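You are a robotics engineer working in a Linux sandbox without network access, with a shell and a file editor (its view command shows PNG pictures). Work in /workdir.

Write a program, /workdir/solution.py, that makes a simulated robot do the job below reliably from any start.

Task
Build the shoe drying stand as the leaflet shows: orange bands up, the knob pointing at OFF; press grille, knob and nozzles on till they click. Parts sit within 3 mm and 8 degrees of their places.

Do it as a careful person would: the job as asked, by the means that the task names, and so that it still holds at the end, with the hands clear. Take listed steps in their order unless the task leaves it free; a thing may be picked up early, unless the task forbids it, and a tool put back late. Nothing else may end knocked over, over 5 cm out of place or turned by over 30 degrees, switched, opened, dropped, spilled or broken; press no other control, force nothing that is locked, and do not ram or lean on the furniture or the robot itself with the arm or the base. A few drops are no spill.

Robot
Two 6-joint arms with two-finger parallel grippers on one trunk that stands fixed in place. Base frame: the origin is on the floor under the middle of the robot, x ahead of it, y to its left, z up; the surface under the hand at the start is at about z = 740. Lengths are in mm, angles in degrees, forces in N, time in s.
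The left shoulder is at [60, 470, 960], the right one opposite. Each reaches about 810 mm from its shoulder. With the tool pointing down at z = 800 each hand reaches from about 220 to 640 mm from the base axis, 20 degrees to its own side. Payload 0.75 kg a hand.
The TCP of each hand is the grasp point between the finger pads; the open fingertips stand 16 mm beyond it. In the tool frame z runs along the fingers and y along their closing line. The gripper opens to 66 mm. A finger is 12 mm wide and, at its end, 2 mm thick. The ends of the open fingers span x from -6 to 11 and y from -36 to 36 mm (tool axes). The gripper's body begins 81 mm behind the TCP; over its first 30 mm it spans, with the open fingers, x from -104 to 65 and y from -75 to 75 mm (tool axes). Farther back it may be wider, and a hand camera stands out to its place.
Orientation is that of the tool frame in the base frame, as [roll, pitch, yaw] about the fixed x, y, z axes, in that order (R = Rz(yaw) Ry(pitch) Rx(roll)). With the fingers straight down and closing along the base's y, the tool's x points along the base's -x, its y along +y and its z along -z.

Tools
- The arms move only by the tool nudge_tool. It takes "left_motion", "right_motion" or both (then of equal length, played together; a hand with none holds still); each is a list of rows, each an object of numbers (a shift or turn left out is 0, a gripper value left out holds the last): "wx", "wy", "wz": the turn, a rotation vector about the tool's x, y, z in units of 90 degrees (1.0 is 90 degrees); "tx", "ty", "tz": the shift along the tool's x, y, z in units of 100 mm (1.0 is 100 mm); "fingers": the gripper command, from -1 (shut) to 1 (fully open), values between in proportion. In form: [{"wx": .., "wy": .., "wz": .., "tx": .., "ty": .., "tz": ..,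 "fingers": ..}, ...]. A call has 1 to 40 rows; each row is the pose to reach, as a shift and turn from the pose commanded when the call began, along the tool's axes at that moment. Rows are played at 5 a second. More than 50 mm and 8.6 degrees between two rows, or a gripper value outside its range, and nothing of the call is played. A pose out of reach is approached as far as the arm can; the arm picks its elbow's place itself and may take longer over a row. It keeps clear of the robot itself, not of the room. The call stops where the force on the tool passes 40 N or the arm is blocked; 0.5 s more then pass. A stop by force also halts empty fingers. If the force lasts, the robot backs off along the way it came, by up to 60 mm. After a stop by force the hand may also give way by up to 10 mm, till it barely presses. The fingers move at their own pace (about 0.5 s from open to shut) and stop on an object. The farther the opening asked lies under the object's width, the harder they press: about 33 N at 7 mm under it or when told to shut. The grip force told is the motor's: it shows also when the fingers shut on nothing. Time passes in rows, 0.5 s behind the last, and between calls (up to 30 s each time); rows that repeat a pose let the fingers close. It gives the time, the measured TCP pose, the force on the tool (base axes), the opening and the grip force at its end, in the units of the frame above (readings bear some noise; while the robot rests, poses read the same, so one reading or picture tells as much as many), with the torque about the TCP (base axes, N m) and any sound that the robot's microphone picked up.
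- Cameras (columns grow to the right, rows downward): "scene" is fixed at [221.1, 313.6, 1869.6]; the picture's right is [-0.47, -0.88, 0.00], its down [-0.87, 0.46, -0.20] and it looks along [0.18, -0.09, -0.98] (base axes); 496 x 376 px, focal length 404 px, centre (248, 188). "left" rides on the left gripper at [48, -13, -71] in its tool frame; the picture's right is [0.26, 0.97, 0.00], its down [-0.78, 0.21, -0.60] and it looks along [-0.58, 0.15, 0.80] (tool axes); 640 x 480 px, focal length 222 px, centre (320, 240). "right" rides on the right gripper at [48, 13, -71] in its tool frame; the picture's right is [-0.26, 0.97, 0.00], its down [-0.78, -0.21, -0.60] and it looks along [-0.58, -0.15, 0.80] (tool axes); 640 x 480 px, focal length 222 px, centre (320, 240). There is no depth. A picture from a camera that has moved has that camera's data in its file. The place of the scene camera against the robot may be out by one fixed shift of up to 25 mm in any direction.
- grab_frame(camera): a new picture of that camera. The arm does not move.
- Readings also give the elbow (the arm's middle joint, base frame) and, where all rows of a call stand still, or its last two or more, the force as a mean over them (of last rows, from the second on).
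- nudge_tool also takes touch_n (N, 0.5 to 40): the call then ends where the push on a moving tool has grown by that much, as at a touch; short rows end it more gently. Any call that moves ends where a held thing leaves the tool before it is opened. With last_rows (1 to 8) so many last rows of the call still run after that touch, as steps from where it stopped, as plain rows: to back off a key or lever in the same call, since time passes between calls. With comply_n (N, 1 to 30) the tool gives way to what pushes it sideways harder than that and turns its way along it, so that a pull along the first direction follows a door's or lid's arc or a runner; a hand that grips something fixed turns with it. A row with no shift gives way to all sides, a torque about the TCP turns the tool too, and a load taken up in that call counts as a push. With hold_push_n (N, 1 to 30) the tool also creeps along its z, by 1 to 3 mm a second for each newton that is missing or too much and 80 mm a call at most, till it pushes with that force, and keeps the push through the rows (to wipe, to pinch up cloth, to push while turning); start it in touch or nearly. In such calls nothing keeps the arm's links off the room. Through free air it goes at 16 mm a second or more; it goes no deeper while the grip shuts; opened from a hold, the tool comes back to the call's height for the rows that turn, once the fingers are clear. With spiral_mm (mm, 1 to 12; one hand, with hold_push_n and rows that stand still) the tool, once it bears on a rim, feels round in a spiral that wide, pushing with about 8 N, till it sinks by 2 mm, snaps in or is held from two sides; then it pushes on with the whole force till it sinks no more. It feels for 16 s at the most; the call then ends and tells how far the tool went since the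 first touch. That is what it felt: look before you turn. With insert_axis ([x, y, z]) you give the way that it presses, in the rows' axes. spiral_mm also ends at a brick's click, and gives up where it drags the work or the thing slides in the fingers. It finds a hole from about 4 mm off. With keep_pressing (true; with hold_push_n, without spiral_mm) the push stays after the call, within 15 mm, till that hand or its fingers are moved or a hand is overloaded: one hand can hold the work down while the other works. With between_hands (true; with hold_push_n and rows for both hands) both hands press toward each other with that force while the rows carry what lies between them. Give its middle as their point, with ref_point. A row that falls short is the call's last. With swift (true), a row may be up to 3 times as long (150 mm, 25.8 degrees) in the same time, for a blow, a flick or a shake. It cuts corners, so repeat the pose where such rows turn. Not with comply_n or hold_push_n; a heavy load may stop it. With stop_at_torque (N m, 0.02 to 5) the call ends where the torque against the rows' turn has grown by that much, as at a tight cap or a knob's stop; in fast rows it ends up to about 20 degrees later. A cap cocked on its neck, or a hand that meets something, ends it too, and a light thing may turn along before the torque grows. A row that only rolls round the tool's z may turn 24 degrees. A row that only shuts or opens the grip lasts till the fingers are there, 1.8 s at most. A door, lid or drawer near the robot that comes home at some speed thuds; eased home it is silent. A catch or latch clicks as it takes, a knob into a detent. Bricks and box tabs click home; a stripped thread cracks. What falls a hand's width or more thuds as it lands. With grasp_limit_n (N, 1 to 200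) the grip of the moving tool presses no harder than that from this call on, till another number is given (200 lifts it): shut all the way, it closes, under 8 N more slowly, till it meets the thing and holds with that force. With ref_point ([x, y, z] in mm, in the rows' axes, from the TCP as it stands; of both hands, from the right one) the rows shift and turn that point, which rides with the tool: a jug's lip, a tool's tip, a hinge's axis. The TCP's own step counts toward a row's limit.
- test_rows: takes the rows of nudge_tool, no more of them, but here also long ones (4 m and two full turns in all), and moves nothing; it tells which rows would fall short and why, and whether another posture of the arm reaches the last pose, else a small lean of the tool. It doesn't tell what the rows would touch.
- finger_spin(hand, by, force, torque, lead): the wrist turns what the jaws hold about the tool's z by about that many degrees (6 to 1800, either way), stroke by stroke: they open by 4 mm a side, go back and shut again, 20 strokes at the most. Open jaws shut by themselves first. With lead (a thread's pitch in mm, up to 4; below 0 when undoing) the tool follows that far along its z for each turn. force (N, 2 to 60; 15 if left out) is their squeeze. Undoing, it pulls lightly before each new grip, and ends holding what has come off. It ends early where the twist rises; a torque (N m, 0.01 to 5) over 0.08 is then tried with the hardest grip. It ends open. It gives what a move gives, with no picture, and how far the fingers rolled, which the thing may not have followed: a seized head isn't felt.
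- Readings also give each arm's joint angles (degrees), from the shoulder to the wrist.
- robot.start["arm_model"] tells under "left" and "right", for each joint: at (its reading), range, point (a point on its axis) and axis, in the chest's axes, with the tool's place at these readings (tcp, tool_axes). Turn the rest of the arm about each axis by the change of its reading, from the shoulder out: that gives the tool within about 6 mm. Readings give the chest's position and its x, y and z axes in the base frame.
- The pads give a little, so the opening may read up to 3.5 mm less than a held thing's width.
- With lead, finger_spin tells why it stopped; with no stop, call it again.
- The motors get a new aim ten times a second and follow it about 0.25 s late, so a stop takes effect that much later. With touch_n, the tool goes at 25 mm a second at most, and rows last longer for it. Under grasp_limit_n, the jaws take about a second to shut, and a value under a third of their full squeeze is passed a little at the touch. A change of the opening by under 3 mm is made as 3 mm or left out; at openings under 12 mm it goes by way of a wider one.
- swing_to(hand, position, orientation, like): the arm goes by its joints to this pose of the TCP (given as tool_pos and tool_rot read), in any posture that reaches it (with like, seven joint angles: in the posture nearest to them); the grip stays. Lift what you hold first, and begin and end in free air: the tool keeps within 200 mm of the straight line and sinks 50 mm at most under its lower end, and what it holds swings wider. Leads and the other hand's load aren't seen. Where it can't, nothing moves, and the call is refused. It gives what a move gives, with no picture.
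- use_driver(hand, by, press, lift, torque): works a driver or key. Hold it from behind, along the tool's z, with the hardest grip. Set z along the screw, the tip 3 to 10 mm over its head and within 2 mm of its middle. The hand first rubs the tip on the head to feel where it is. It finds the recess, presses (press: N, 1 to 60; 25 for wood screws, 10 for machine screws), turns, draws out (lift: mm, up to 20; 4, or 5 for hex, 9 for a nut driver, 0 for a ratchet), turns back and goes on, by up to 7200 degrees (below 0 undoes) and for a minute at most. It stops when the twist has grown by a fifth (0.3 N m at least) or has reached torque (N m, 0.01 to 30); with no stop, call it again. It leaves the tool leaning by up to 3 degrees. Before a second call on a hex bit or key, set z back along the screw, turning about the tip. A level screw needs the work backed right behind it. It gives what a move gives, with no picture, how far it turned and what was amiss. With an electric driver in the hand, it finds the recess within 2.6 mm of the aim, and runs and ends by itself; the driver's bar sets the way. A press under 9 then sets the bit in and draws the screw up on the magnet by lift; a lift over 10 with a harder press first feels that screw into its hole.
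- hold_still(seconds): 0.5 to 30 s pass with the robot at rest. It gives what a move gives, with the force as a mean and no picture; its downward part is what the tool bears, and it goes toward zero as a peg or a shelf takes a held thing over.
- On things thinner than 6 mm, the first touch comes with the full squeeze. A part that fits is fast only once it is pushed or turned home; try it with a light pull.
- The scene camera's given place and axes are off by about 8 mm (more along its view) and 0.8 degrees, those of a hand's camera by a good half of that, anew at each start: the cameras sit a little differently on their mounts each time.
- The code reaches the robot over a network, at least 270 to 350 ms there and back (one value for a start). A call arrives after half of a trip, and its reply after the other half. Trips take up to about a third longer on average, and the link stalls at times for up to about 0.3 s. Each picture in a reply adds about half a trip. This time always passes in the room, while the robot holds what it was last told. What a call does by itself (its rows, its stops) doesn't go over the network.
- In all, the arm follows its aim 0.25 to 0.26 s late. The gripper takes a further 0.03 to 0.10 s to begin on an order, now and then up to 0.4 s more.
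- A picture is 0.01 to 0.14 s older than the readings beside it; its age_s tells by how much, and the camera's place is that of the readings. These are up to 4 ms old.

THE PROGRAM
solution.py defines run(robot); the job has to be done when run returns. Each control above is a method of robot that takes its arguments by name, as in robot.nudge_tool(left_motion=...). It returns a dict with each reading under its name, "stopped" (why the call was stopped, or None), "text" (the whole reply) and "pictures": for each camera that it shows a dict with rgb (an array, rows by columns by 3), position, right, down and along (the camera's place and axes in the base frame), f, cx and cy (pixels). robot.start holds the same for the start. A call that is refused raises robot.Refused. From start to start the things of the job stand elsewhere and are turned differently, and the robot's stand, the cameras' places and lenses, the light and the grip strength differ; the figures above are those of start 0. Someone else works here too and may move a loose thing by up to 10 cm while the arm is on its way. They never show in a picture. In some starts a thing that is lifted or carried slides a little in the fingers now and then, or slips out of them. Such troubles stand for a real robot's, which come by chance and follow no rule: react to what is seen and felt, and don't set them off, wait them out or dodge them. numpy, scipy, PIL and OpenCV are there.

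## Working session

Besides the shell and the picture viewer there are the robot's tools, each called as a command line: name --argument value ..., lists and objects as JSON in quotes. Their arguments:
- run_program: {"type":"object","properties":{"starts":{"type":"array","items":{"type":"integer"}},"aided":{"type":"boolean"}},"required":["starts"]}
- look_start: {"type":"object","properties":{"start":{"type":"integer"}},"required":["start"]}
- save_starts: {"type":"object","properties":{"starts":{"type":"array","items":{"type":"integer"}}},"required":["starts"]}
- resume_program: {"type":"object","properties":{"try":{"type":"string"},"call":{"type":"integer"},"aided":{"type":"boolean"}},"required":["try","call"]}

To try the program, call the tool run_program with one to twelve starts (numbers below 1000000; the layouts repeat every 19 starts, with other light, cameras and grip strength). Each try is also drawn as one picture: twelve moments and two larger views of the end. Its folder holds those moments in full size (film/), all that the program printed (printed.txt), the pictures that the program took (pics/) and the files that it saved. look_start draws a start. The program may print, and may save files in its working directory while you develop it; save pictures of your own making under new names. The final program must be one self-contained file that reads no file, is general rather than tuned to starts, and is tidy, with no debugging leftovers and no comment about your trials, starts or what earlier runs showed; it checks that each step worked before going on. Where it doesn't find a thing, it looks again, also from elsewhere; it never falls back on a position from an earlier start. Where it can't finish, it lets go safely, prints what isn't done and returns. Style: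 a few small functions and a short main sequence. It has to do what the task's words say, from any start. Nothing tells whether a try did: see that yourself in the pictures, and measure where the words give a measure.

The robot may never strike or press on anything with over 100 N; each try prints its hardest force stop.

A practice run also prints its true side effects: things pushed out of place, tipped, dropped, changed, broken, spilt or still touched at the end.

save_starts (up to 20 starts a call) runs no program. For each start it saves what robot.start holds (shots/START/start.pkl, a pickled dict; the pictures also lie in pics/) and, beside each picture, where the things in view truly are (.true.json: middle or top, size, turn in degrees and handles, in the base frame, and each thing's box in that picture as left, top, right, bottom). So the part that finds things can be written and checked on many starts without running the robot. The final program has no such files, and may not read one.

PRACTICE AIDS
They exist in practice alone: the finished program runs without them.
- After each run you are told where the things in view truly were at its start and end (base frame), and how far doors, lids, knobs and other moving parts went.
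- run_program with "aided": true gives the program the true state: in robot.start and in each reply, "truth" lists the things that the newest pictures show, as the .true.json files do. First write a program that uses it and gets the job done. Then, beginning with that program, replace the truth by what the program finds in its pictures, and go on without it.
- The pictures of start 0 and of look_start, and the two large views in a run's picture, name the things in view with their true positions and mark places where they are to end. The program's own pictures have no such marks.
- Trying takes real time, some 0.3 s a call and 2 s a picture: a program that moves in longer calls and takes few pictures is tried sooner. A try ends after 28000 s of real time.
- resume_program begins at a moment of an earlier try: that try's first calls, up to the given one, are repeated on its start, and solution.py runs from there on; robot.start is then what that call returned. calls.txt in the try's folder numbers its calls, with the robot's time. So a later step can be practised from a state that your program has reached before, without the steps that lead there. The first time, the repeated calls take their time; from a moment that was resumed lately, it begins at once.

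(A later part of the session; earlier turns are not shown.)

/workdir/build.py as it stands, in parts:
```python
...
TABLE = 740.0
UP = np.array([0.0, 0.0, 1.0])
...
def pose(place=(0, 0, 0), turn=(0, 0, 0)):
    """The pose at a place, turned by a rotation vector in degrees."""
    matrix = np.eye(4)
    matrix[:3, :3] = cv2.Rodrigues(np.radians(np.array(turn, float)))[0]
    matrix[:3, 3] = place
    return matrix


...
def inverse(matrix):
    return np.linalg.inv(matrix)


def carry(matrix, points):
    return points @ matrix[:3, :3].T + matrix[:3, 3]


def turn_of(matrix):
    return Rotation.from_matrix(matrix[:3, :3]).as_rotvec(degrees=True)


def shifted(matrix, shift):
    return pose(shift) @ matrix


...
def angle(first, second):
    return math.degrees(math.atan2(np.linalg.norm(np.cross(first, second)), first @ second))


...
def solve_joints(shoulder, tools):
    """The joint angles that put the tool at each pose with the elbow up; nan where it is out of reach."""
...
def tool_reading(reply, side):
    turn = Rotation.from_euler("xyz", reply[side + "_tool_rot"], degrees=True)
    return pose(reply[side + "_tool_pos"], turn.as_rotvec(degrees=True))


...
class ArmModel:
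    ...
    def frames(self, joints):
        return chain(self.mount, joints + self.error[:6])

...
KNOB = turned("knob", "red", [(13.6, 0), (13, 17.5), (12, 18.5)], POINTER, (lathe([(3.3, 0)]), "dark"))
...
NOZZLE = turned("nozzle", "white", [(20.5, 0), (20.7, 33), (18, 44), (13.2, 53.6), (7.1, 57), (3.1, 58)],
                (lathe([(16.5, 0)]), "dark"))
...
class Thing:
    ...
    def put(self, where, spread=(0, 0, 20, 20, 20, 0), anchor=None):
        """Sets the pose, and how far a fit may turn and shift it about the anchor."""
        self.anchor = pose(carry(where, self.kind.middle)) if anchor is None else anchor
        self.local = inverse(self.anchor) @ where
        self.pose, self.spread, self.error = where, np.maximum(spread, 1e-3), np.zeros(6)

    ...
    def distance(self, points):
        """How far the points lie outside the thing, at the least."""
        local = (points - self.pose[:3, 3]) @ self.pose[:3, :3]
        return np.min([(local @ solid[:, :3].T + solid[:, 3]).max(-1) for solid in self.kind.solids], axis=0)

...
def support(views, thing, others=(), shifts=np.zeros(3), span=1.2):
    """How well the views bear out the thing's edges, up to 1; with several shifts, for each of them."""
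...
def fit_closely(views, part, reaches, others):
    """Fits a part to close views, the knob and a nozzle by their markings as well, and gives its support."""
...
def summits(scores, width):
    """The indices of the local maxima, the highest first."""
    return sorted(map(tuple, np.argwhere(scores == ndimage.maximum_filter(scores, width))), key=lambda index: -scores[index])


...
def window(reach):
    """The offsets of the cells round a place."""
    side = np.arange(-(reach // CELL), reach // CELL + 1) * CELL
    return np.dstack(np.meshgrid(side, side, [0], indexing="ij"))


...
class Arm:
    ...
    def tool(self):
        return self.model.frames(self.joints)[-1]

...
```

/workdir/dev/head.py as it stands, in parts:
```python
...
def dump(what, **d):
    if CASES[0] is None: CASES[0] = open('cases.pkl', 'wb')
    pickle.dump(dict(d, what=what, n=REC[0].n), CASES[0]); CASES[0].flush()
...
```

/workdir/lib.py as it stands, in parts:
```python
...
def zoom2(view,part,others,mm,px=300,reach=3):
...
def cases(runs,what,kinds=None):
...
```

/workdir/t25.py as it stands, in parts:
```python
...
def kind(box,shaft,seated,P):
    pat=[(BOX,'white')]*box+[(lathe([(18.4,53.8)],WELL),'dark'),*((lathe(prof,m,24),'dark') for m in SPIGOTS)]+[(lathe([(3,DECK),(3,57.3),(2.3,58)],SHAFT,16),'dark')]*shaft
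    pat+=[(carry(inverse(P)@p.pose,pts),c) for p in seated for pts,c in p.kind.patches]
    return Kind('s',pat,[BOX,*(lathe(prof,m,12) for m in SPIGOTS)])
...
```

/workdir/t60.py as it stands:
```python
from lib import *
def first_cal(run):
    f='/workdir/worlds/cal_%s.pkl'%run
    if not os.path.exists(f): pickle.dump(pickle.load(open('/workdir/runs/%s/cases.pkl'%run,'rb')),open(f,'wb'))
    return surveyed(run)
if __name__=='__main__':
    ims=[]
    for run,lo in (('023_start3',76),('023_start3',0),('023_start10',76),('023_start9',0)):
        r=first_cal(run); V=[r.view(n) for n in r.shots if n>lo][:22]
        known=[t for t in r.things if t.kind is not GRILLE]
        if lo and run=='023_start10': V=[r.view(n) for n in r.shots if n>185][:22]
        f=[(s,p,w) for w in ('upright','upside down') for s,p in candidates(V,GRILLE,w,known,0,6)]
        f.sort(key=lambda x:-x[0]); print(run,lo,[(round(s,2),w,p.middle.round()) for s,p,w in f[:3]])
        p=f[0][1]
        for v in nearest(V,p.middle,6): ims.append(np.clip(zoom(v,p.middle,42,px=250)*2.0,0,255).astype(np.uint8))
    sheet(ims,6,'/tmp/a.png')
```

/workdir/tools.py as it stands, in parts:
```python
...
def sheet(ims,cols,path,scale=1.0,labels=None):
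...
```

```bash
cd /workdir && cat src/a_arm.py; grep -v "joints allow" runs/022_start36/log.txt | awk '$1>=392 && $1<=440' | cut -c1-200
```

```text
"""Builds the shoe drying stand.

The arms first look the table over and calibrate themselves on what they see. Then each part is
picked, measured in the hand, led onto its seat, pressed home and checked in a new picture.
Lengths are in mm; poses are 4 x 4 matrices in the robot's base frame.
"""
import math
from contextlib import suppress
from copy import copy
from functools import cached_property, lru_cache, partial
from itertools import product
from typing import NamedTuple
from weakref import WeakSet

import cv2
import numpy as np
from scipy import ndimage
from scipy.optimize import linear_sum_assignment
from scipy.spatial import ConvexHull
from scipy.spatial.transform import Rotation

TABLE = 740.0
UP = np.array([0.0, 0.0, 1.0])


class Trouble(Exception):
    """A step did not work out."""


SETBACKS = Trouble, ValueError, cv2.error  # the last two come from pictures or poses that the geometry cannot digest


# ---------------------------------------------------------------- poses

def pose(place=(0, 0, 0), turn=(0, 0, 0)):
    """The pose at a place, turned by a rotation vector in degrees."""
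    matrix = np.eye(4)
    matrix[:3, :3] = cv2.Rodrigues(np.radians(np.array(turn, float)))[0]
    matrix[:3, 3] = place
    return matrix


def spin(degrees):
    return pose(turn=(0, 0, degrees))


def inverse(matrix):
    return np.linalg.inv(matrix)


def carry(matrix, points):
    return points @ matrix[:3, :3].T + matrix[:3, 3]


def turn_of(matrix):
    return Rotation.from_matrix(matrix[:3, :3]).as_rotvec(degrees=True)


def shifted(matrix, shift):
    return pose(shift) @ matrix


def nudged(matrix, step):
    """The pose turned about its own origin by step[:3] and shifted by step[3:], in base axes."""
    return pose(matrix[:3, 3] + step[3:], step[:3]) @ shifted(matrix, -matrix[:3, 3])


def twists(axes, origin):
    """The motions of turns about the axes through origin (per degree) and of shifts along them."""
    turns = np.radians(np.c_[axes.T, np.cross(origin, axes.T)])
    return np.r_[turns, np.c_[np.zeros((3, 3)), axes.T]]


def angle(first, second):
    return math.degrees(math.atan2(np.linalg.norm(np.cross(first, second)), first @ second))


def pointing(heading, lean, roll=0):
    """A tool that points down, but for a lean toward the heading."""
    return spin(heading) @ pose(turn=(0, 180 - lean, 0)) @ spin(roll)


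# ---------------------------------------------------------------- arm model

JOINT_AXES = np.eye(3)[[2, 1, 1, 0, 1, 0]]
LINKS = np.array([[0, 0, 0], [60, 0, 300], [0, 0, 0], [300, 0, 0], [0, 0, 0], [200, 0, 0]], float)
UPPER_ARM, FOREARM, HAND = math.hypot(60, 300), 300.0, 200.0
ELBOW_ZERO = np.array([0, 0, -90, 0, 0, 0])
FLANGE = pose(turn=(0, 90, 0))


def chain(shoulder, joints):
    """The frame of each joint, and last the tool's pose."""
    frames = [shoulder]
    for axis, link, degrees in zip(JOINT_AXES, LINKS, joints + ELBOW_ZERO):
        frames.append(frames[-1] @ pose(turn=axis * degrees) @ pose(link))
    return frames[:-1] + [frames[-1] @ FLANGE]


def solve_joints(shoulder, tools):
    """The joint angles that put the tool at each pose with the elbow up; nan where it is out of reach."""
    local = inverse(shoulder) @ tools
    x, y, z = np.moveaxis(local[..., :3, 3] - HAND * local[..., :3, 2], -1, 0)
    span = np.sqrt(x * x + y * y + z * z)
    rise, heading = np.arcsin(z / span), np.arctan2(y, x)
    span = np.where((span > 100) & (span < UPPER_ARM + FOREARM + 5), np.minimum(span, UPPER_ARM + FOREARM - 0.01), np.nan)
    upper = rise + np.arccos((UPPER_ARM ** 2 + span ** 2 - FOREARM ** 2) / (2 * UPPER_ARM * span))
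    fore = np.arccos((FOREARM ** 2 + span ** 2 - UPPER_ARM ** 2) / (2 * FOREARM * span)) - rise
    along = np.stack([np.cos(heading) * np.cos(fore), np.sin(heading) * np.cos(fore), -np.sin(fore)], -1)
    across = np.stack([-np.sin(heading), np.cos(heading), 0 * heading], -1)
    wrist = np.stack([along, across, np.cross(along, across)], -2) @ local[..., :3, :3] @ FLANGE[:3, :3].T
    lift = np.pi / 2 - upper - math.atan2(60, 300)
    return np.degrees(np.stack([heading, lift, fore + np.pi / 2 - lift, np.arctan2(wrist[..., 1, 0], -wrist[..., 2, 0]),
                                np.arccos(np.clip(wrist[..., 0, 0], -1, 1)),
                                np.arctan2(wrist[..., 0, 1], wrist[..., 0, 2])], -1))


def tool_reading(reply, side):
    turn = Rotation.from_euler("xyz", reply[side + "_tool_rot"], degrees=True)
    return pose(reply[side + "_tool_pos"], turn.as_rotvec(degrees=True))


def camera_reading(picture):
    axes = np.array([picture["right"], picture["down"], picture["along"]], float).T
    return pose(picture["position"], Rotation.from_matrix(axes).as_rotvec(degrees=True))


class ArmModel:
    """Where an arm truly is. Its errors, in its joints, its mount and its camera, are fitted to the pictures."""
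    spread = np.array([1, 1, 1, 4, 4, 4, 0.4, 0.4, 0.1, 5, 5, 1, 0.4, 0.4, 0.4, 5, 5, 5])

    def __init__(self, start, side):
        self.shoulder = pose(np.add(start["chest position"], start["arm_model"][side]["point"][1]))
        self.bracket = inverse(tool_reading(start, side)) @ camera_reading(start["pictures"][side])
        self.ranges = (np.delete(start["arm_model"][side]["range"], 2, axis=0) + (0.2, -0.2)).T
        self.error, self.views = np.zeros(len(self.spread)), WeakSet()

    def correct(self, step):
        self.error = self.error + step
        for view in self.views:
            view.refresh()

    @property
    def mount(self):
        return nudged(self.shoulder, self.error[6:12])

    @property
    def lens(self):
        """The camera's true pose in the tool frame."""
        return nudged(self.bracket, self.error[12:])

    def frames(self, joints):
        return chain(self.mount, joints + self.error[:6])

    def joints_for(self, tools):
        """The joint readings at which the tool truly has these poses."""
        return solve_joints(self.mount, tools) - self.error[:6]

    def frames_at(self, reading):
        return self.frames(solve_joints(self.shoulder, reading @ inverse(self.bracket)))

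    def camera(self, reading):
        return self.frames_at(reading)[-1] @ self.lens

    def motions(self, reading):
        *frames, tool = self.frames_at(reading)
        axes = np.array([frame[:3, :3] @ axis for frame, axis in zip(frames, JOINT_AXES)])
        joints = np.radians(np.c_[axes, np.cross([frame[:3, 3] for frame in frames], axes)])
        return np.r_[joints, twists(np.eye(3), self.mount[:3, 3]), twists(tool[:3, :3], (tool @ self.lens)[:3, 3])]
393 t1002 on seat [0.53 0.53 0.53 0.21 0.31] [1.41 0.62 0.31]
393 t1002 ===== nozzle left True 0.89 42.00 48.00
396 t1015 refit [-1.23  0.09 -0.51] 0.74
398 t1017 refit [0.85 0.09 0.29] 0.76
401 t1023 closed [-0.39  0.28 -0.51] 38.00
401 t1023 best turn 0 0.50
401 t1023 tilt -180 1.80 4.20
403 t1030 in hand [-0.18 24.92  0.33] [ 3.96 -1.25  7.3 ] 0.16 6 25
403 t1030 best turn 0 1.16
403 t1030 tilt 0 0.34 6.48
405 t1037 in hand [0.44 2.06 0.75] [-7.53  1.33  5.22] 0.36 6 25
405 t1037 stand [ 0.34 -1.56 -1.67] 0.66
408 t1049 HOOK nozzle 0 [ 2.1 -0.2 13.2] [-9.9  0.9 13.5] [-4.6  3.2 10.3] FAIL
409 t1051 best turn 0 1.19
409 t1051 tilt -180 1.40 4.60
411 t1053 in hand [-0.36  0.46  0.31] [-3.22 -0.04 -1.56] 0.40 6 25
411 t1053 stand [-0.38  0.36  1.58] 0.60
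414 t1065 HOOK nozzle 0 [ 9.4 -1.4 14.8] [-1.3 -1.5 15.2] [ 2.5 -2.9  1.2] FAIL
415 t1067 best turn 0 1.24
415 t1067 tilt -180 1.96 4.05
417 t1069 in hand [-0.85 13.75 -1.51] [-7.08 -0.11 -1.46] 0.58 6 25
417 t1069 best turn 0 1.68
417 t1069 tilt -180 2.55 3.62
419 t1074 in hand [ 1.02  0.32 -0.37] [ 0.21  0.46 -0.02] 0.65 6 25
419 t1074 stand [ 0.11 -0.29 -0.5 ] 0.60
422 t1085 HOOK nozzle -1.30 [ 7.6 -0.5  5.5] [-5.2 -0.3  0.6] [ 0.8 -1.  -3.7] IN
423 t1087 down 12.32
425 t1091    >> heard: snap
425 t1091 pressed 16 True 0.10
427 t1095 after 0.05
430 t1098 on seat [ 0.79  0.65  0.16  0.04 -0.01 -0.01] [ 1.93 -0.66  0.83]
430 t1098 ===== nozzle left True 1.73 18.00 72.00
432 t1108 refit [-0.21  0.17 -0.26] 0.81
434 t1110 refit [-0.05  0.17  0.07] 0.68
436 t1114 closed [0.17 0.   0.4 ] 38.00
436 t1114 best turn 0 1.60
436 t1114 tilt -180 0.54 6.18
438 t1123 in hand [ 0.09 -0.48  0.22] [0.48 0.57 1.02] 0.75 0 0
438 t1123 stand [-0.04  0.82 -1.14] 0.36
```

```bash
cd /workdir && cat > t71.py <<'E'
from t60 import *
for run,n in (('027_start47',483),('022_start36',403)):
    try: r=first_cal(run)
    except Exception as e: print(run,e); continue
    cs=[c for c in cases([run],'hand',[NOZZLE]) if c['n']==n]
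    if not cs: print('no case',run); continue
    c=cs[0]; m=r.models[c['side']]; s=c['side']
    before=r.calls[n-3][2]; nm,kw,rep=r.calls[n-2]
    T0=tool_reading(before,s); rows=kw[s+'_motion']
    print(run,len(rows),rep['text'][:0],rep[s+'_wrist_force'],before[s+'_finger_gap'],rep[s+'_finger_gap'],before[s+'_finger_force'],rep[s+'_finger_force'])
    load=carry(c['g0'],NOZZLE.corners)
    for row in rows:
        T=T0@pose([row[k]*100 for k in('tx','ty','tz')],[row[k]*90 for k in('wx','wy','wz')])
        T=m.frames(solve_joints(m.shoulder,T))[-1]
        P=carry(T,load)
        d=[(t.distance(P).min(),t.kind.name) for t in c['T']]
        print(T[:3,3].round(0),(T@c['g0'])[:3,2].round(2),T[:3,1].round(2),'%.0f %s'%min(d),'%.0f'%(P[:,2].min()-TABLE))
    print('grip',c['g0'].round(2))
E
python t71.py | cut -c1-200
```

```text
027_start47 30  [1.2, -1.8, 2.6] 38.1 38.3 26.5 26.6
[304.  57. 778.] [ 0.11 -0.99  0.01] [0.99 0.11 0.01] 116 base 16
[304.  58. 802.] [ 0.11 -0.99  0.02] [0.99 0.11 0.01] 117 base 40
[302.  60. 830.] [ 0.11 -0.99  0.02] [0.99 0.11 0.01] 119 base 68
[302.  61. 863.] [ 0.11 -0.99  0.02] [0.99 0.11 0.01] 133 base 100
[300.  62. 895.] [ 0.1  -0.99  0.03] [0.99 0.11 0.02] 157 base 132
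[298.  65. 926.] [ 0.1  -0.99  0.03] [0.99 0.11 0.02] 166 drip cup 163
[296.  68. 956.] [ 0.1  -0.99  0.03] [0.99 0.11 0.02] 162 drip cup 194
[294.  71. 987.] [ 0.1  -0.99  0.03] [0.99 0.11 0.02] 170 drip cup 225
[ 296.   74. 1012.] [ 0.12 -0.99  0.03] [0.99 0.12 0.03] 189 drip cup 249
[ 310.   75. 1005.] [ 0.2  -0.98  0.05] [0.97 0.2  0.11] 182 drip cup 242
[ 323.   75. 1000.] [ 0.27 -0.96  0.08] [0.94 0.28 0.18] 176 drip cup 237
[336.  76. 997.] [ 0.33 -0.94  0.12] [0.9  0.35 0.25] 172 drip cup 233
[350.  77. 995.] [ 0.38 -0.91  0.16] [0.85 0.42 0.32] 161 long tube 229
[364.  77. 993.] [ 0.43 -0.88  0.22] [0.79 0.48 0.37] 147 long tube 225
[378.  78. 991.] [ 0.47 -0.84  0.27] [0.72 0.55 0.42] 133 long tube 223
[393.  80. 990.] [ 0.5  -0.8   0.34] [0.65 0.6  0.46] 118 long tube 220
[407.  81. 990.] [ 0.52 -0.75  0.4 ] [0.57 0.66 0.49] 103 long tube 219
[422.  82. 990.] [ 0.53 -0.71  0.47] [0.48 0.71 0.51] 88 long tube 218
[436.  84. 990.] [ 0.53 -0.65  0.54] [0.4  0.76 0.52] 74 long tube 217
[451.  85. 992.] [ 0.51 -0.6   0.61] [0.31 0.8  0.52] 63 long tube 217
[466.  86. 993.] [ 0.49 -0.54  0.68] [0.22 0.84 0.5 ] 61 long tube 219
[480.  88. 996.] [ 0.46 -0.48  0.75] [0.14 0.87 0.47] 47 long tube 220
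[495.  89. 999.] [ 0.41 -0.42  0.81] [0.06 0.9  0.43] 44 long tube 223
[ 509.   90. 1002.] [ 0.36 -0.35  0.86] [-0.01  0.93  0.38] 38 cedar insert 227
[ 523.   90. 1005.] [ 0.3  -0.28  0.91] [-0.07  0.95  0.31] 37 cedar insert 231
[ 537.   91. 1009.] [ 0.23 -0.21  0.95] [-0.12  0.96  0.24] 42 cedar insert 236
[ 547.   91. 1013.] [ 0.18 -0.15  0.97] [-0.15  0.97  0.17] 46 cedar insert 241
[553.  90. 997.] [ 0.16 -0.13  0.98] [-0.17  0.97  0.15] 31 cedar insert 225
[553.  89. 978.] [ 0.17 -0.14  0.98] [-0.16  0.97  0.16] 16 cedar insert 205
[553.  90. 971.] [ 0.17 -0.14  0.98] [-0.16  0.97  0.16] 11 cedar insert 199
grip [[-0.45 -0.   -0.89 24.51]
 [-0.    1.   -0.    0.11]
 [ 0.89  0.   -0.45 13.86]
 [ 0.    0.    0.    1.  ]]
022_start36 31  [0.9, -0.3, 2.9] 38.0 38.0 32.0 32.3
[388. 580. 773.] [0.78 0.62 0.  ] [-0.62  0.78 -0.01] 109 nozzle 11
[387. 580. 792.] [0.78 0.62 0.  ] [-0.62  0.78 -0.  ] 112 nozzle 31
[387. 580. 820.] [0.78 0.62 0.  ] [-0.62  0.78 -0.  ] 120 nozzle 59
[389. 581. 853.] [0.78 0.62 0.01] [-0.62  0.78 -0.01] 134 nozzle 92
[391. 581. 886.] [0.78 0.62 0.01] [-0.62  0.78 -0.01] 148 nozzle 124
[390. 581. 917.] [0.78 0.62 0.01] [-0.62  0.78 -0.01] 167 nozzle 156
[390. 581. 949.] [0.78 0.62 0.01] [-0.62  0.78 -0.01] 194 nozzle 188
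[400. 571. 945.] [0.82 0.57 0.02] [-0.56  0.82 -0.08] 186 nozzle 184
[410. 562. 939.] [0.86 0.51 0.04] [-0.5   0.85 -0.16] 175 nozzle 177
[420. 551. 937.] [0.89 0.45 0.07] [-0.42  0.87 -0.24] 169 nozzle 174
[430. 540. 935.] [0.91 0.39 0.11] [-0.34  0.89 -0.32] 163 nozzle 171
[440. 529. 934.] [0.93 0.33 0.15] [-0.25  0.89 -0.38] 158 drip cup 169
[450. 518. 932.] [0.94 0.27 0.2 ] [-0.16  0.88 -0.44] 143 drip cup 167
[459. 506. 931.] [0.94 0.21 0.26] [-0.06  0.87 -0.5 ] 130 drip cup 165
[468. 494. 931.] [0.94 0.16 0.31] [ 0.04  0.84 -0.54] 121 drip cup 163
[477. 481. 930.] [0.92 0.11 0.37] [ 0.14  0.81 -0.57] 117 drip cup 162
[485. 468. 930.] [0.9  0.06 0.43] [ 0.23  0.77 -0.6 ] 108 drip cup 160
[493. 455. 930.] [0.87 0.02 0.49] [ 0.33  0.72 -0.61] 100 drip cup 160
[501. 441. 931.] [ 0.83 -0.02  0.56] [ 0.43  0.66 -0.62] 99 drip cup 159
[509. 427. 931.] [ 0.79 -0.05  0.62] [ 0.52  0.6  -0.61] 88 short tube 159
[516. 413. 932.] [ 0.73 -0.07  0.68] [ 0.6   0.53 -0.59] 73 short tube 160
[523. 399. 933.] [ 0.67 -0.09  0.73] [ 0.68  0.46 -0.57] 58 short tube 161
[529. 384. 935.] [ 0.61 -0.1   0.79] [ 0.75  0.39 -0.53] 50 short tube 162
[535. 369. 936.] [ 0.54 -0.11  0.84] [ 0.82  0.31 -0.49] 35 short tube 164
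[541. 353. 938.] [ 0.46 -0.11  0.88] [ 0.87  0.24 -0.43] 30 cedar insert 166
[546. 338. 941.] [ 0.39 -0.1   0.92] [ 0.92  0.16 -0.37] 22 cedar insert 169
[551. 322. 943.] [ 0.31 -0.08  0.95] [ 0.95  0.08 -0.3 ] 24 cedar insert 173
[554. 309. 945.] [ 0.24 -0.06  0.97] [ 0.97  0.03 -0.24] 27 cedar insert 176
[554. 303. 938.] [ 0.21 -0.05  0.98] [ 0.98 -0.   -0.21] 21 cedar insert 169
[552. 303. 924.] [ 0.22 -0.05  0.97] [ 0.98 -0.   -0.22] 10 cedar insert 155
[552. 303. 918.] [ 0.22 -0.05  0.97] [ 0.98 -0.   -0.22] 6 cedar insert 149
grip [[-0.67  0.   -0.74 18.12]
 [ 0.    1.    0.   -0.01]
 [ 0.74 -0.   -0.67 17.34]
 [ 0.    0.    0.    1.  ]]
```

```bash
cd /workdir && cat > t72.py <<'E'
from t60 import *
ims=[]
for run,n in (('027_start47',483),('022_start36',403)):
    r=first_cal(run)
    c=[c for c in cases([run],'hand',[NOZZLE]) if c['n']==n][0]
    part=Thing(NOZZLE,c['tool']@c['g0']); res=[]
    for piv in range(-90,91,10):
      for slide in (0,-7,6):
        for pz in (0,8):
          part.put(shifted(c['tool']@pose((0,0,pz),(0,piv,0))@pose((0,0,-pz))@c['g0'],UP*slide),(1.5,5,1.5,3,1.5,3),c['tool'])
          t=time.time();s=fit_closely([c['view']],part,(10,7,5,3,2),c['T']);t=time.time()-t
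          g=inverse(c['tool'])@part.pose
          res.append((round(s,2),piv,slide,pz,turn_of(g@inverse(c['g0'])).round(1),g[:3,3].round(1),part.pose))
    res.sort(key=lambda x:-x[0]); print(run,t)
    for x in res[:12]: print(x[:-1])
    part.put(res[0][-1]); ims.append(zoom2(c['view'],part,c['T'],50,px=400))
    g=inverse(c['tool'])@part.pose; print('tcp in part',inverse(g)[:3,3],'before',inverse(c['g0'])[:3,3], 'pad8',carry(inverse(g),np.array([1.5,0,8])),carry(inverse(c['g0']),np.array([1.5,0,8])))
sheet(ims,2,'/tmp/a.png')
E
rm -f /tmp/a.png; python t72.py | cut -c1-200
```

```text
027_start47 0.11407160758972168
(np.float64(0.31), 60, -7, 8, array([-0.1, 64.9,  0.2]), array([22. , -1.8, -5.2]))
(np.float64(0.31), 70, -7, 8, array([-0.4, 69.8, -1.3]), array([18.4, -1.9, -5.5]))
(np.float64(0.3), -90, -7, 8, array([ -1.1, -86.3,   0.9]), array([ 0.8,  1.9, 37. ]))
(np.float64(0.3), -80, -7, 0, array([ -2.1, -78.1,   1.4]), array([-0.3, -0.1, 33.6]))
(np.float64(0.29), -80, 0, 8, array([ -1.5, -79.2,   1. ]), array([-0.8, -0.5, 34.2]))
(np.float64(0.29), 50, 0, 8, array([-0. , 50.8,  1. ]), array([18.8,  0.2, -6.3]))
(np.float64(0.27), -80, -7, 8, array([  0.2, -82. ,   0.1]), array([ 2.2,  1. , 39.3]))
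(np.float64(0.27), 50, -7, 8, array([ 0.3, 53.3, -0.1]), array([24. , -0.8,  1.8]))
(np.float64(0.26), -90, 0, 8, array([  0.4, -89.7,  -0.5]), array([-5.8, -2.6, 31.3]))
(np.float64(0.24), -90, -7, 0, array([ -0.6, -95.1,  -0.6]), array([-8.8, -2.7, 30. ]))
(np.float64(0.24), -90, 6, 8, array([ -0.5, -93.4,  -0. ]), array([-10.1,  -0.3,  30.4]))
(np.float64(0.24), -70, -7, 0, array([ -1.2, -73.4,   0.1]), array([ 1.6,  0.6, 32.9]))
tcp in part [-9.5   1.92 20.48] before [-1.37 -0.01 28.12] pad8 [-2.29  1.96 24.25] [ 5.1  -0.   23.19]
022_start36 0.13702678680419922
(np.float64(0.61), 50, 0, 8, array([-0.3, 49.1, -0.7]), array([14.8, -0.1,  8.8]))
(np.float64(0.49), 60, 0, 8, array([ 0.2, 54.1, -0.6]), array([14.8, -0.3,  5.4]))
(np.float64(0.37), 40, 0, 8, array([ 0. , 47.6, -1.6]), array([15.9, -0.1,  6.3]))
(np.float64(0.33), 30, -7, 8, array([ 0.6, 28.1,  0.4]), array([22.9, -0.2, 17. ]))
(np.float64(0.31), 40, -7, 8, array([-0.3, 33.3,  0.7]), array([22.3,  0. , 14.5]))
(np.float64(0.3), 70, 0, 8, array([ 0.3, 64.2, -0.6]), array([14.7, -1.2, -1.5]))
(np.float64(0.29), -90, 0, 0, array([ -0.8, -94.4,  -0.6]), array([-19.9,  -2.6,  19.5]))
(np.float64(0.28), -80, 6, 8, array([  0.4, -81.8,  -0.6]), array([-13.2,  -3.1,  23. ]))
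(np.float64(0.27), -80, 0, 0, array([ -0.2, -78.3,   0.2]), array([-11.1,  -2.5,  22.4]))
(np.float64(0.27), 60, -7, 8, array([ 1.4, 54.8,  0. ]), array([18.9,  0.5,  3.6]))
(np.float64(0.25), -70, -7, 0, array([ -0.6, -73.5,   0. ]), array([-8.7, -0.8, 25.9]))
(np.float64(0.24), -60, 0, 0, array([ -0.1, -60.4,  -0.1]), array([-2.9,  0.3, 24.9]))
tcp in part [-10.56   0.12  13.66] before [-0.72  0.   25.07] pad8 [-2.43  0.03 13.14] [ 4.21 -0.01 18.59]
```

View /tmp/a.png

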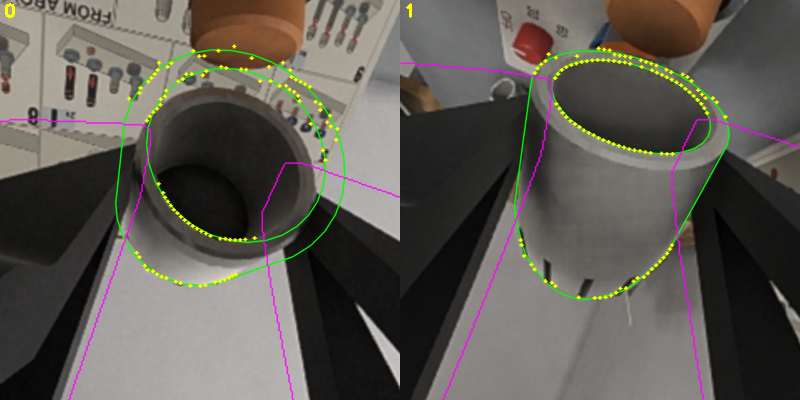

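```bash
cd /workdir && cat > t72.py <<'E'
from t60 import *
def wide(view,part,tool,grip,things):
    shifts=window(20); sh=carry(tool,shifts[...,[0,2,1]])-tool[:3,3]
    guesses=[tool@pose((0,0,8),(0,p,0))@pose((0,0,-8))@grip for p in range(-90,91,8)]
    scores=np.array([support([view],Thing(part.kind,g),things,sh,2).reshape(shifts.shape[:2]) for g in guesses])
    res=[]
    for i,x,y in summits(scores,3)[:6]:
        part.put(shifted(guesses[i],sh[x,y]),(1.5,5,1.5,3,1.5,3),tool)
        s=fit_closely([view],part,(7,5,3,2),things); g=inverse(tool)@part.pose
        res.append((round(s,2),round(scores[i,x,y],2),turn_of(g@inverse(grip)).round(1),carry(inverse(g),np.array([1.5,0,8])).round(1),part.pose))
    return sorted(res,key=lambda x:-x[0])
if __name__=='__main__':
  ims=[]
  for run,n in (('027_start47',483),('027_start47',485),('022_start36',403),('022_start36',405)):
    r=first_cal(run)
    c=[c for c in cases([run],'hand',[NOZZLE]) if c['n']==n][0]
    part=Thing(NOZZLE,c['tool']@c['g0']); t=time.time()
    res=wide(c['view'],part,c['tool'],c['g0'],c['T']); print(run,time.time()-t)
    for x in res[:12]: print(x[:-1])
    part.put(res[0][-1]); ims.append(zoom2(c['view'],part,c['T'],50,px=360))
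  sheet(ims,4,'/tmp/a.png')
E
rm -f /tmp/a.png; python t72.py | cut -c1-200
```

```text
027_start47 0.714160680770874
(np.float64(0.69), np.float64(0.37), array([-0.4, 61. ,  0.3]), array([-5.3, -0.5, 10. ]))
(np.float64(0.39), np.float64(0.3), array([-0.4, 84.7, -0.2]), array([-9.9, -1.1, 10.4]))
(np.float64(0.29), np.float64(0.44), array([ -0.4, -80.3,  -0. ]), array([ 6. , -0.8, 45.9]))
(np.float64(0.28), np.float64(0.3), array([ -0.6, -88.5,   0.2]), array([10. , -1.3, 27.9]))
(np.float64(0.25), np.float64(0.28), array([ 0. , 16.9,  0.4]), array([-11.6,   0.9,  30.8]))
(np.float64(0.23), np.float64(0.29), array([ -0.1, -70.9,   0.6]), array([13.9, -1. , 37.7]))
027_start47 0.667262077331543
(np.float64(0.32), np.float64(0.23), array([ 0.1, 35. ,  0.7]), array([ 1.6,  2.3, 16.8]))
(np.float64(0.31), np.float64(0.25), array([-0.2, 42.6,  0.3]), array([-2.2,  2.7, 13.7]))
(np.float64(0.3), np.float64(0.21), array([-0.1, 30.9, -0.3]), array([-4.6,  2.9, 13.2]))
(np.float64(0.22), np.float64(0.23), array([ -0.4, -79.4,  -0. ]), array([-23. ,   1.6,  55.2]))
(np.float64(0.22), np.float64(0.21), array([-0.2, 78.9,  0.3]), array([-5. ,  4.8, 19.1]))
(np.float64(0.16), np.float64(0.3), array([ -0.2, -88.4,   0. ]), array([ 4.3,  1.2, 46.8]))
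022_start36 0.8409295082092285
(np.float64(0.61), np.float64(0.32), array([-0.5, 49. , -0.7]), array([-2.5,  0. , 13.1]))
(np.float64(0.54), np.float64(0.3), array([-0.1, 49.3, -0.9]), array([-3. , -0.1, 12.8]))
(np.float64(0.39), np.float64(0.31), array([-1. , 51.3,  1.7]), array([-9.4,  0.8,  8.7]))
(np.float64(0.26), np.float64(0.27), array([  0.8, -73.2,  -0.8]), array([ 0.1,  0.6, 29.3]))
(np.float64(0.2), np.float64(0.24), array([  0.3, -49.9,  -0.5]), array([-10.1,   0.8,  36.7]))
(np.float64(0.14), np.float64(0.25), array([ -0.2, -82.4,  -0.2]), array([21.8,  0.3, 25.9]))
022_start36 0.8162071704864502
(np.float64(0.62), np.float64(0.35), array([-0.3, 29.1, -0.9]), array([-0.8,  0.2, 13.8]))
(np.float64(0.45), np.float64(0.36), array([-0.4, 12.9, -0.7]), array([-6.5,  0. , 16.9]))
(np.float64(0.36), np.float64(0.27), array([ -1.6, -17.4,   0.7]), array([-19.3,  -0.2,  22.6]))
(np.float64(0.3), np.float64(0.32), array([  0.7, -91.1,  -0.5]), array([ 0.3,  1.4, 16.9]))
(np.float64(0.26), np.float64(0.28), array([-0.7, -5.7,  0.4]), array([-15.7,   1. ,  21.4]))
(np.float64(0.24), np.float64(0.35), array([ -1. , -62.7,   1.2]), array([-14.3,   0.5,  35.6]))
```

View /tmp/a.png

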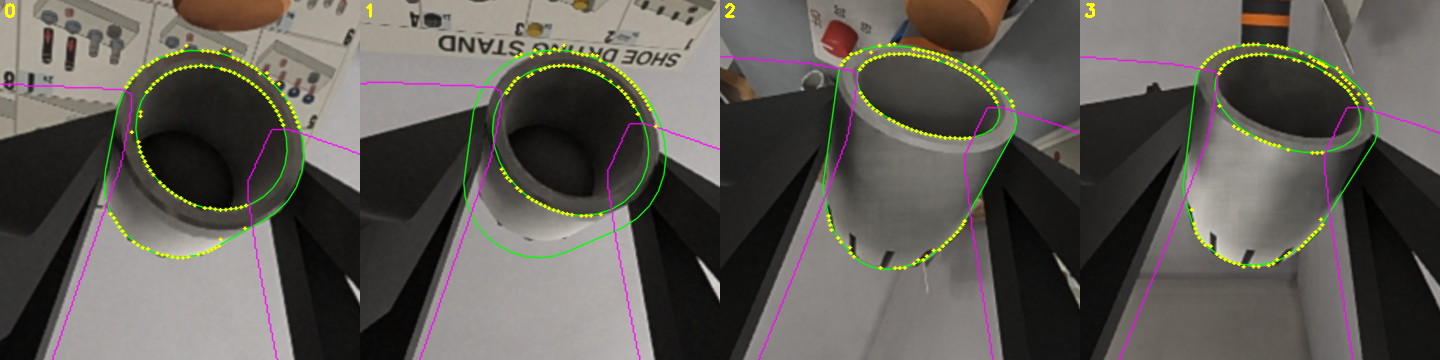

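```bash
cd /workdir && cat > t73.py <<'E'
from t60 import *
def find_in_hand(view, part, tool, grip, things):
    pads = tool @ pose((0, 0, 8))
    centred = shifted(grip, (0, -carry(grip, part.kind.middle)[1], -8))
    pivots, slides = np.arange(-88, 89, 8), window(16 + part.kind.height / 5)[..., [0, 2, 1]]
    shifts = slides @ tool[:3, :3].T
    guesses = [pads @ pose(turn=(0, pivot, 0)) @ centred for pivot in pivots]
    doubts = 0.08 + 0.002 * (abs(pivots)[:, None, None] + np.linalg.norm(slides, axis=2))
    scores = np.array([support([view], Thing(part.kind, guess), things, shifts, 2).reshape(shifts.shape[:2]) for guess in guesses])
    options = [(0, tool @ grip)] + [(doubts[i, x, y], shifted(guesses[i], shifts[x, y])) for i, x, y in summits(scores - doubts, 3)[:8]]
    best = -1, None, 0
    for doubt, guess in options:
        part.put(guess, (1.5, 5, 1.5 + 3 * (part.kind is KNOB), 3, 1.5, 3), tool)
        score = fit_closely([view], part, (10, 7, 5, 3, 2), things)
        best = max(best, (score - doubt, part.pose, score), key=lambda pair: pair[0])
        if score > 0.75: break
    return best
if __name__=='__main__':
  out=[]
  for c in cases(sys.argv[1:],'hand'):
    part=Thing(c['K'],c['tool']@c['g0']); t=time.time()
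    s,P,raw=find_in_hand(c['view'],part,c['tool'],c['g0'],c['T']); t=time.time()-t
    g=inverse(c['tool'])@P
    old=Thing(c['K'],c['tool']@c['g1']); old.put(old.pose,(1e-3,)*6); so=fit_closely([c['view']],old,(2,),c['T'])
    da=angle(g[:3,2],c['g1'][:3,2]); dp=np.linalg.norm(g[:3,3]-c['g1'][:3,3])
    out.append(dict(run=c['run'],n=c['n'],kind=c['kind'],s=s,raw=raw,so=so,da=da,dp=dp,g=g,t=t))
    if da>2.5 or dp>1.8: print(c['run'],c['n'],c['kind'],'new %.2f/%.2f old %.2f'%(s,raw,so),'d %.1f deg %.1f mm'%(da,dp),'new',turn_of(g@inverse(c['g0'])).round(0),(g-c['g0'])[:3,3].round(0),'old',turn_of(c['g1']@inverse(c['g0'])).round(0),(c['g1']-c['g0'])[:3,3].round(0),flush=True)
  print(len(out),np.mean([o['t'] for o in out])); pickle.dump(out,open('/tmp/t73_%s.pkl'%sys.argv[1],'wb'))
E
(timeout 560 python t73.py 027 022 > /tmp/o1.txt 2>&1 &) ; sleep 3; timeout 555 python t73.py 026 021 023 024 025 > /tmp/o2.txt 2>&1; sleep 2; cut -c1-200 /tmp/o1.txt | head -50; cut -c1-200 /tmp/o2.txt | head -50
```

```text
022_start32 284 long tube new 0.66/0.81 old 0.28 d 0.7 deg 32.5 mm new [ 0. -3. -0.] [11. -0. 23.] old [ 0. -2. -0.] [-6. -1. -4.]
022_start32 290 long tube new 0.74/0.88 old 0.35 d 0.1 deg 30.1 mm new [-0.  4.  0.] [25.  0. 21.] old [-0.  4.  0.] [ 6.  0. -3.]
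022_start32 296 long tube new 0.73/0.86 old 0.32 d 0.1 deg 28.5 mm new [-0.  3.  0.] [24.  0. 19.] old [-0.  3.  0.] [ 4.  0. -2.]
022_start32 302 long tube new 0.64/0.77 old 0.37 d 4.9 deg 27.5 mm new [ 0.  6. -1.] [21. -1. 19.] old [ 0.  1. -0.] [ 1. -1. -0.]
022_start32 308 long tube new 0.66/0.79 old 0.30 d 2.3 deg 25.6 mm new [ 0.  6. -0.] [21. -0. 17.] old [-0.  3. -0.] [ 2. -0. -1.]
022_start32 314 long tube new 0.72/0.87 old 0.37 d 0.8 deg 27.6 mm new [-0. -2.  0.] [19.  1. 19.] old [-0. -3.  0.] [-1.  1. -0.]
022_start32 320 long tube new 0.65/0.79 old 0.27 d 2.0 deg 25.9 mm new [ 0.  5. -1.] [18. -1. 19.] old [ 0.  3. -0.] [ 1. -0. -0.]
022_start32 326 long tube new 0.72/0.87 old 0.30 d 3.3 deg 25.6 mm new [ 0. -1. -0.] [19. -1. 17.] old [0. 2. 0.] [ 3. -1. -3.]
022_start32 538 nozzle new 0.35/0.45 old 0.65 d 7.7 deg 6.4 mm new [-1. -5. -1.] [ 0. -0.  1.] old [ -1. -13.  -3.] [-3.  1. -4.]
022_start34 428 nozzle new 0.58/0.67 old 0.65 d 2.8 deg 2.3 mm new [-0.  6. -1.] [-1.  0. -3.] old [-1.  9. -1.] [ 1.  1. -4.]
022_start36 249 long tube new 0.76/0.86 old 0.66 d 10.4 deg 20.7 mm new [ 0. -0. -0.] [ 5. -0.  3.] old [ -0. -11.   0.] [-12.   1.  15.]
022_start36 403 nozzle new 0.42/0.61 old 0.23 d 24.2 deg 14.5 mm new [ 1. 49. -0.] [-3. -0. -8.] old [-0. 25.  0.] [10. -1. -2.]
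022_start36 405 nozzle new 0.53/0.69 old 0.42 d 22.5 deg 11.2 mm new [ 1. 24. -2.] [-13.   1.  -5.] old [0. 2. 1.] [-7.  2.  4.]
022_start36 411 nozzle new 0.39/0.50 old 0.46 d 10.3 deg 5.3 mm new [ 1. 11.  0.] [-5.  1. -7.] old [-0.  0.  0.] [-3.  0. -2.]
022_start36 417 nozzle new 0.48/0.48 old 0.66 d 16.1 deg 8.2 mm new [-1. -2.  1.] [1. 1. 1.] old [-1. 14. -2.] [-3. -0. -6.]
022_start36 473 nozzle new 0.64/0.64 old 0.75 d 3.6 deg 1.3 mm new [ 1. -8.  1.] [-2.  0. -4.] old [  1. -11.   2.] [-3. -0. -4.]
027_start46 504 nozzle new 0.58/0.58 old 0.72 d 3.6 deg 1.1 mm new [ 0. -7.  0.] [ 0. -0. -5.] old [ -1. -11.   2.] [-1. -0. -5.]
027_start47 483 nozzle new 0.47/0.69 old 0.18 d 35.1 deg 26.5 mm new [-0. 61.  0.] [-12.   1.  -7.] old [-0. 26. -0.] [14. -3. -3.]
027_start47 485 nozzle new 0.45/0.66 old 0.18 d 39.4 deg 26.9 mm new [-0. 35.  0.] [-27.   3.  -4.] old [ 0. -4. -0.] [-1. -1.  3.]
027_start49 139 grille new 0.69/0.69 old 0.81 d 5.6 deg 3.1 mm new [-0. -0. -0.] [0. 0. 1.] old [-0. -6. -0.] [-2.  1.  2.]
027_start51 113 knob new 0.61/0.61 old 0.70 d 3.2 deg 2.4 mm new [-4. 10. -4.] [ 1.  0. -1.] old [ 0. 13.  1.] [ 2.  0. -3.]
330 0.36146316022583935
023_start9 523 knob new 0.39/0.39 old 0.46 d 9.2 deg 3.0 mm new [0. 3. 1.] [-1. -0.  1.] old [-1. 12. -4.] [ 1. -1. -2.]
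023_start9 841 knob new 0.34/0.34 old 0.42 d 21.9 deg 5.7 mm new [  2.  -4. -10.] [-1.  1.  1.] old [  3. -26. -10.] [-3.  1. -4.]
023_start9 947 knob new 0.39/0.39 old 0.51 d 24.7 deg 9.1 mm new [ 1. -1.  4.] [-1.  1.  0.] old [-1. 23.  4.] [2. 1. 9.]
023_start9 1078 knob new 0.46/0.46 old 0.55 d 11.7 deg 4.6 mm new [-0.  3. -1.] [ 0.  1. -1.] old [-0. -8. -0.] [ 0. -0. -6.]
023_start9 1182 knob new 0.30/0.56 old 0.39 d 109.1 deg 15.9 mm new [ 2. 85. -3.] [-0. -0. -8.] old [  1. -24.   2.] [-1. -1.  8.]
025_start18 321 knob new 0.36/0.49 old 0.36 d 29.6 deg 4.7 mm new [  0. -28.   0.] [-5. -2.  2.] old [-2.  1.  3.] [-1.  1.  1.]
025_start18 604 knob new 0.39/0.58 old 0.37 d 49.0 deg 9.7 mm new [ 2. 49. -4.] [ 3. -2.  8.] old [ 7. -0. -7.] [-0.  0. -0.]
025_start18 840 drip cup new 0.52/0.52 old 0.68 d 1.1 deg 3.6 mm new [-0.  3. -0.] [1. 0. 1.] old [-0.  2.  0.] [ 3. -0. -2.]
025_start4 188 grille new 0.60/0.71 old 0.63 d 16.3 deg 8.2 mm new [ 0. 11. -1.] [ 3. -0.  4.] old [-0. -6.  0.] [-2. -1. -2.]
026_start38 396 nozzle new 0.53/0.68 old 0.73 d 8.8 deg 1.8 mm new [ -3. -18.   2.] [ 1. -1. -2.] old [ 1. -9. -1.] [ 2.  0. -1.]
026_start42 424 nozzle new 0.47/0.47 old 0.70 d 9.1 deg 5.8 mm new [-0. -2. -0.] [-1.  1.  1.] old [ -1. -11.   3.] [-3. -1. -4.]
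026_start48 434 nozzle new 0.56/0.56 old 0.65 d 7.8 deg 4.9 mm new [-2. -4. -1.] [-0.  1. -1.] old [  1. -11.  -0.] [-3.  0. -5.]
427 0.27189802230102394
```

```bash
cd /workdir && sed -i 's/things, shifts, 2)/things, shifts, float(os.environ.get("SPAN",2)))/' t73.py && (SPAN=5 timeout 560 python t73.py 027 022 > /tmp/o1.txt 2>&1 &) ; sleep 3; SPAN=5 timeout 555 python t73.py 026 021 023 024 025 > /tmp/o2.txt 2>&1; sleep 2; cut -c1-200 /tmp/o1.txt | head -50; cut -c1-200 /tmp/o2.txt | head -50
```

```text
022_start32 284 long tube new 0.65/0.79 old 0.28 d 1.1 deg 32.1 mm new [ 0. -3. -0.] [11. -0. 23.] old [ 0. -2. -0.] [-6. -1. -4.]
022_start32 290 long tube new 0.46/0.65 old 0.35 d 7.8 deg 37.6 mm new [ 0. 12. -0.] [34. -1. 23.] old [-0.  4.  0.] [ 6.  0. -3.]
022_start32 296 long tube new 0.70/0.87 old 0.32 d 0.6 deg 28.7 mm new [-0.  4.  0.] [24.  0. 19.] old [-0.  3.  0.] [ 4.  0. -2.]
022_start32 302 long tube new 0.64/0.77 old 0.37 d 4.9 deg 27.5 mm new [ 0.  6. -1.] [21. -1. 19.] old [ 0.  1. -0.] [ 1. -1. -0.]
022_start32 308 long tube new 0.66/0.79 old 0.30 d 2.3 deg 25.6 mm new [ 0.  6. -0.] [21. -0. 17.] old [-0.  3. -0.] [ 2. -0. -1.]
022_start32 314 long tube new 0.72/0.87 old 0.37 d 0.8 deg 27.6 mm new [-0. -2.  0.] [19.  1. 19.] old [-0. -3.  0.] [-1.  1. -0.]
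022_start32 320 long tube new 0.65/0.79 old 0.27 d 2.0 deg 25.9 mm new [ 0.  5. -1.] [18. -1. 19.] old [ 0.  3. -0.] [ 1. -0. -0.]
022_start32 326 long tube new 0.73/0.87 old 0.30 d 3.2 deg 25.8 mm new [ 0. -1.  0.] [20. -1. 17.] old [0. 2. 0.] [ 3. -1. -3.]
022_start34 428 nozzle new 0.51/0.51 old 0.65 d 5.2 deg 1.9 mm new [0. 3. 1.] [ 2.  1. -3.] old [-1.  9. -1.] [ 1.  1. -4.]
022_start36 249 long tube new 0.76/0.86 old 0.66 d 10.4 deg 20.7 mm new [ 0. -0. -0.] [ 5. -0.  3.] old [ -0. -11.   0.] [-12.   1.  15.]
022_start36 403 nozzle new 0.22/0.37 old 0.23 d 0.6 deg 12.1 mm new [-0. 25. -0.] [-1. -0.  5.] old [-0. 25.  0.] [10. -1. -2.]
022_start36 405 nozzle new 0.52/0.69 old 0.42 d 22.6 deg 11.2 mm new [ 1. 25. -2.] [-13.   1.  -5.] old [0. 2. 1.] [-7.  2.  4.]
022_start36 411 nozzle new 0.52/0.66 old 0.46 d 14.3 deg 7.3 mm new [ 1. 15. -1.] [-7. -0. -8.] old [-0.  0.  0.] [-3.  0. -2.]
022_start36 417 nozzle new 0.48/0.48 old 0.66 d 16.1 deg 8.2 mm new [-1. -2.  1.] [1. 1. 1.] old [-1. 14. -2.] [-3. -0. -6.]
022_start36 473 nozzle new 0.64/0.64 old 0.75 d 3.6 deg 1.3 mm new [ 1. -8.  1.] [-2.  0. -4.] old [  1. -11.   2.] [-3. -0. -4.]
027_start47 483 nozzle new 0.28/0.55 old 0.18 d 43.0 deg 28.5 mm new [-0. 69. -1.] [-14.   1.  -3.] old [-0. 26. -0.] [14. -3. -3.]
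027_start47 485 nozzle new 0.39/0.62 old 0.18 d 40.1 deg 27.0 mm new [ 0. 36.  1.] [-27.   3.  -4.] old [ 0. -4. -0.] [-1. -1.  3.]
027_start49 139 grille new 0.69/0.69 old 0.81 d 5.6 deg 3.1 mm new [-0. -0. -0.] [0. 0. 1.] old [-0. -6. -0.] [-2.  1.  2.]
027_start49 279 short tube new 0.48/0.48 old 0.60 d 0.9 deg 3.6 mm new [ 0. -0.  0.] [-1.  0. -1.] old [-0.  1. -0.] [-2.  0.  3.]
027_start51 113 knob new 0.61/0.61 old 0.70 d 3.2 deg 2.4 mm new [-4. 10. -4.] [ 1.  0. -1.] old [ 0. 13.  1.] [ 2.  0. -3.]
330 0.35007392926649616
023_start9 523 knob new 0.39/0.39 old 0.46 d 9.2 deg 3.0 mm new [0. 3. 1.] [-1. -0.  1.] old [-1. 12. -4.] [ 1. -1. -2.]
023_start9 841 knob new 0.34/0.34 old 0.42 d 21.9 deg 5.7 mm new [  2.  -4. -10.] [-1.  1.  1.] old [  3. -26. -10.] [-3.  1. -4.]
023_start9 947 knob new 0.39/0.39 old 0.51 d 24.7 deg 9.1 mm new [ 1. -1.  4.] [-1.  1.  0.] old [-1. 23.  4.] [2. 1. 9.]
023_start9 949 knob new 0.38/0.63 old 0.35 d 76.2 deg 26.0 mm new [ -1.  79. -12.] [ 17.  -1. -18.] old [-0.  2. -1.] [ 0. -1.  1.]
023_start9 1078 knob new 0.46/0.46 old 0.55 d 11.7 deg 4.6 mm new [-0.  3. -1.] [ 0.  1. -1.] old [-0. -8. -0.] [ 0. -0. -6.]
023_start9 1182 knob new 0.30/0.56 old 0.39 d 109.1 deg 15.9 mm new [ 2. 85. -3.] [-0. -0. -8.] old [  1. -24.   2.] [-1. -1.  8.]
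025_start4 188 grille new 0.61/0.75 old 0.63 d 16.6 deg 8.0 mm new [ 0. 11. -0.] [3. 0. 4.] old [-0. -6.  0.] [-2. -1. -2.]
026_start38 396 nozzle new 0.69/0.83 old 0.73 d 4.6 deg 0.8 mm new [  0. -14.   0.] [ 2. -0. -1.] old [ 1. -9. -1.] [ 2.  0. -1.]
026_start48 434 nozzle new 0.56/0.56 old 0.65 d 7.8 deg 4.9 mm new [-2. -4. -1.] [-0.  1. -1.] old [  1. -11.  -0.] [-3.  0. -5.]
026_start48 468 nozzle new 0.58/0.68 old 0.70 d 3.3 deg 3.0 mm new [-1.  6. -0.] [-3.  1. -3.] old [-0. 10.  1.] [-1.  1. -5.]
427 0.2665972240635606
```

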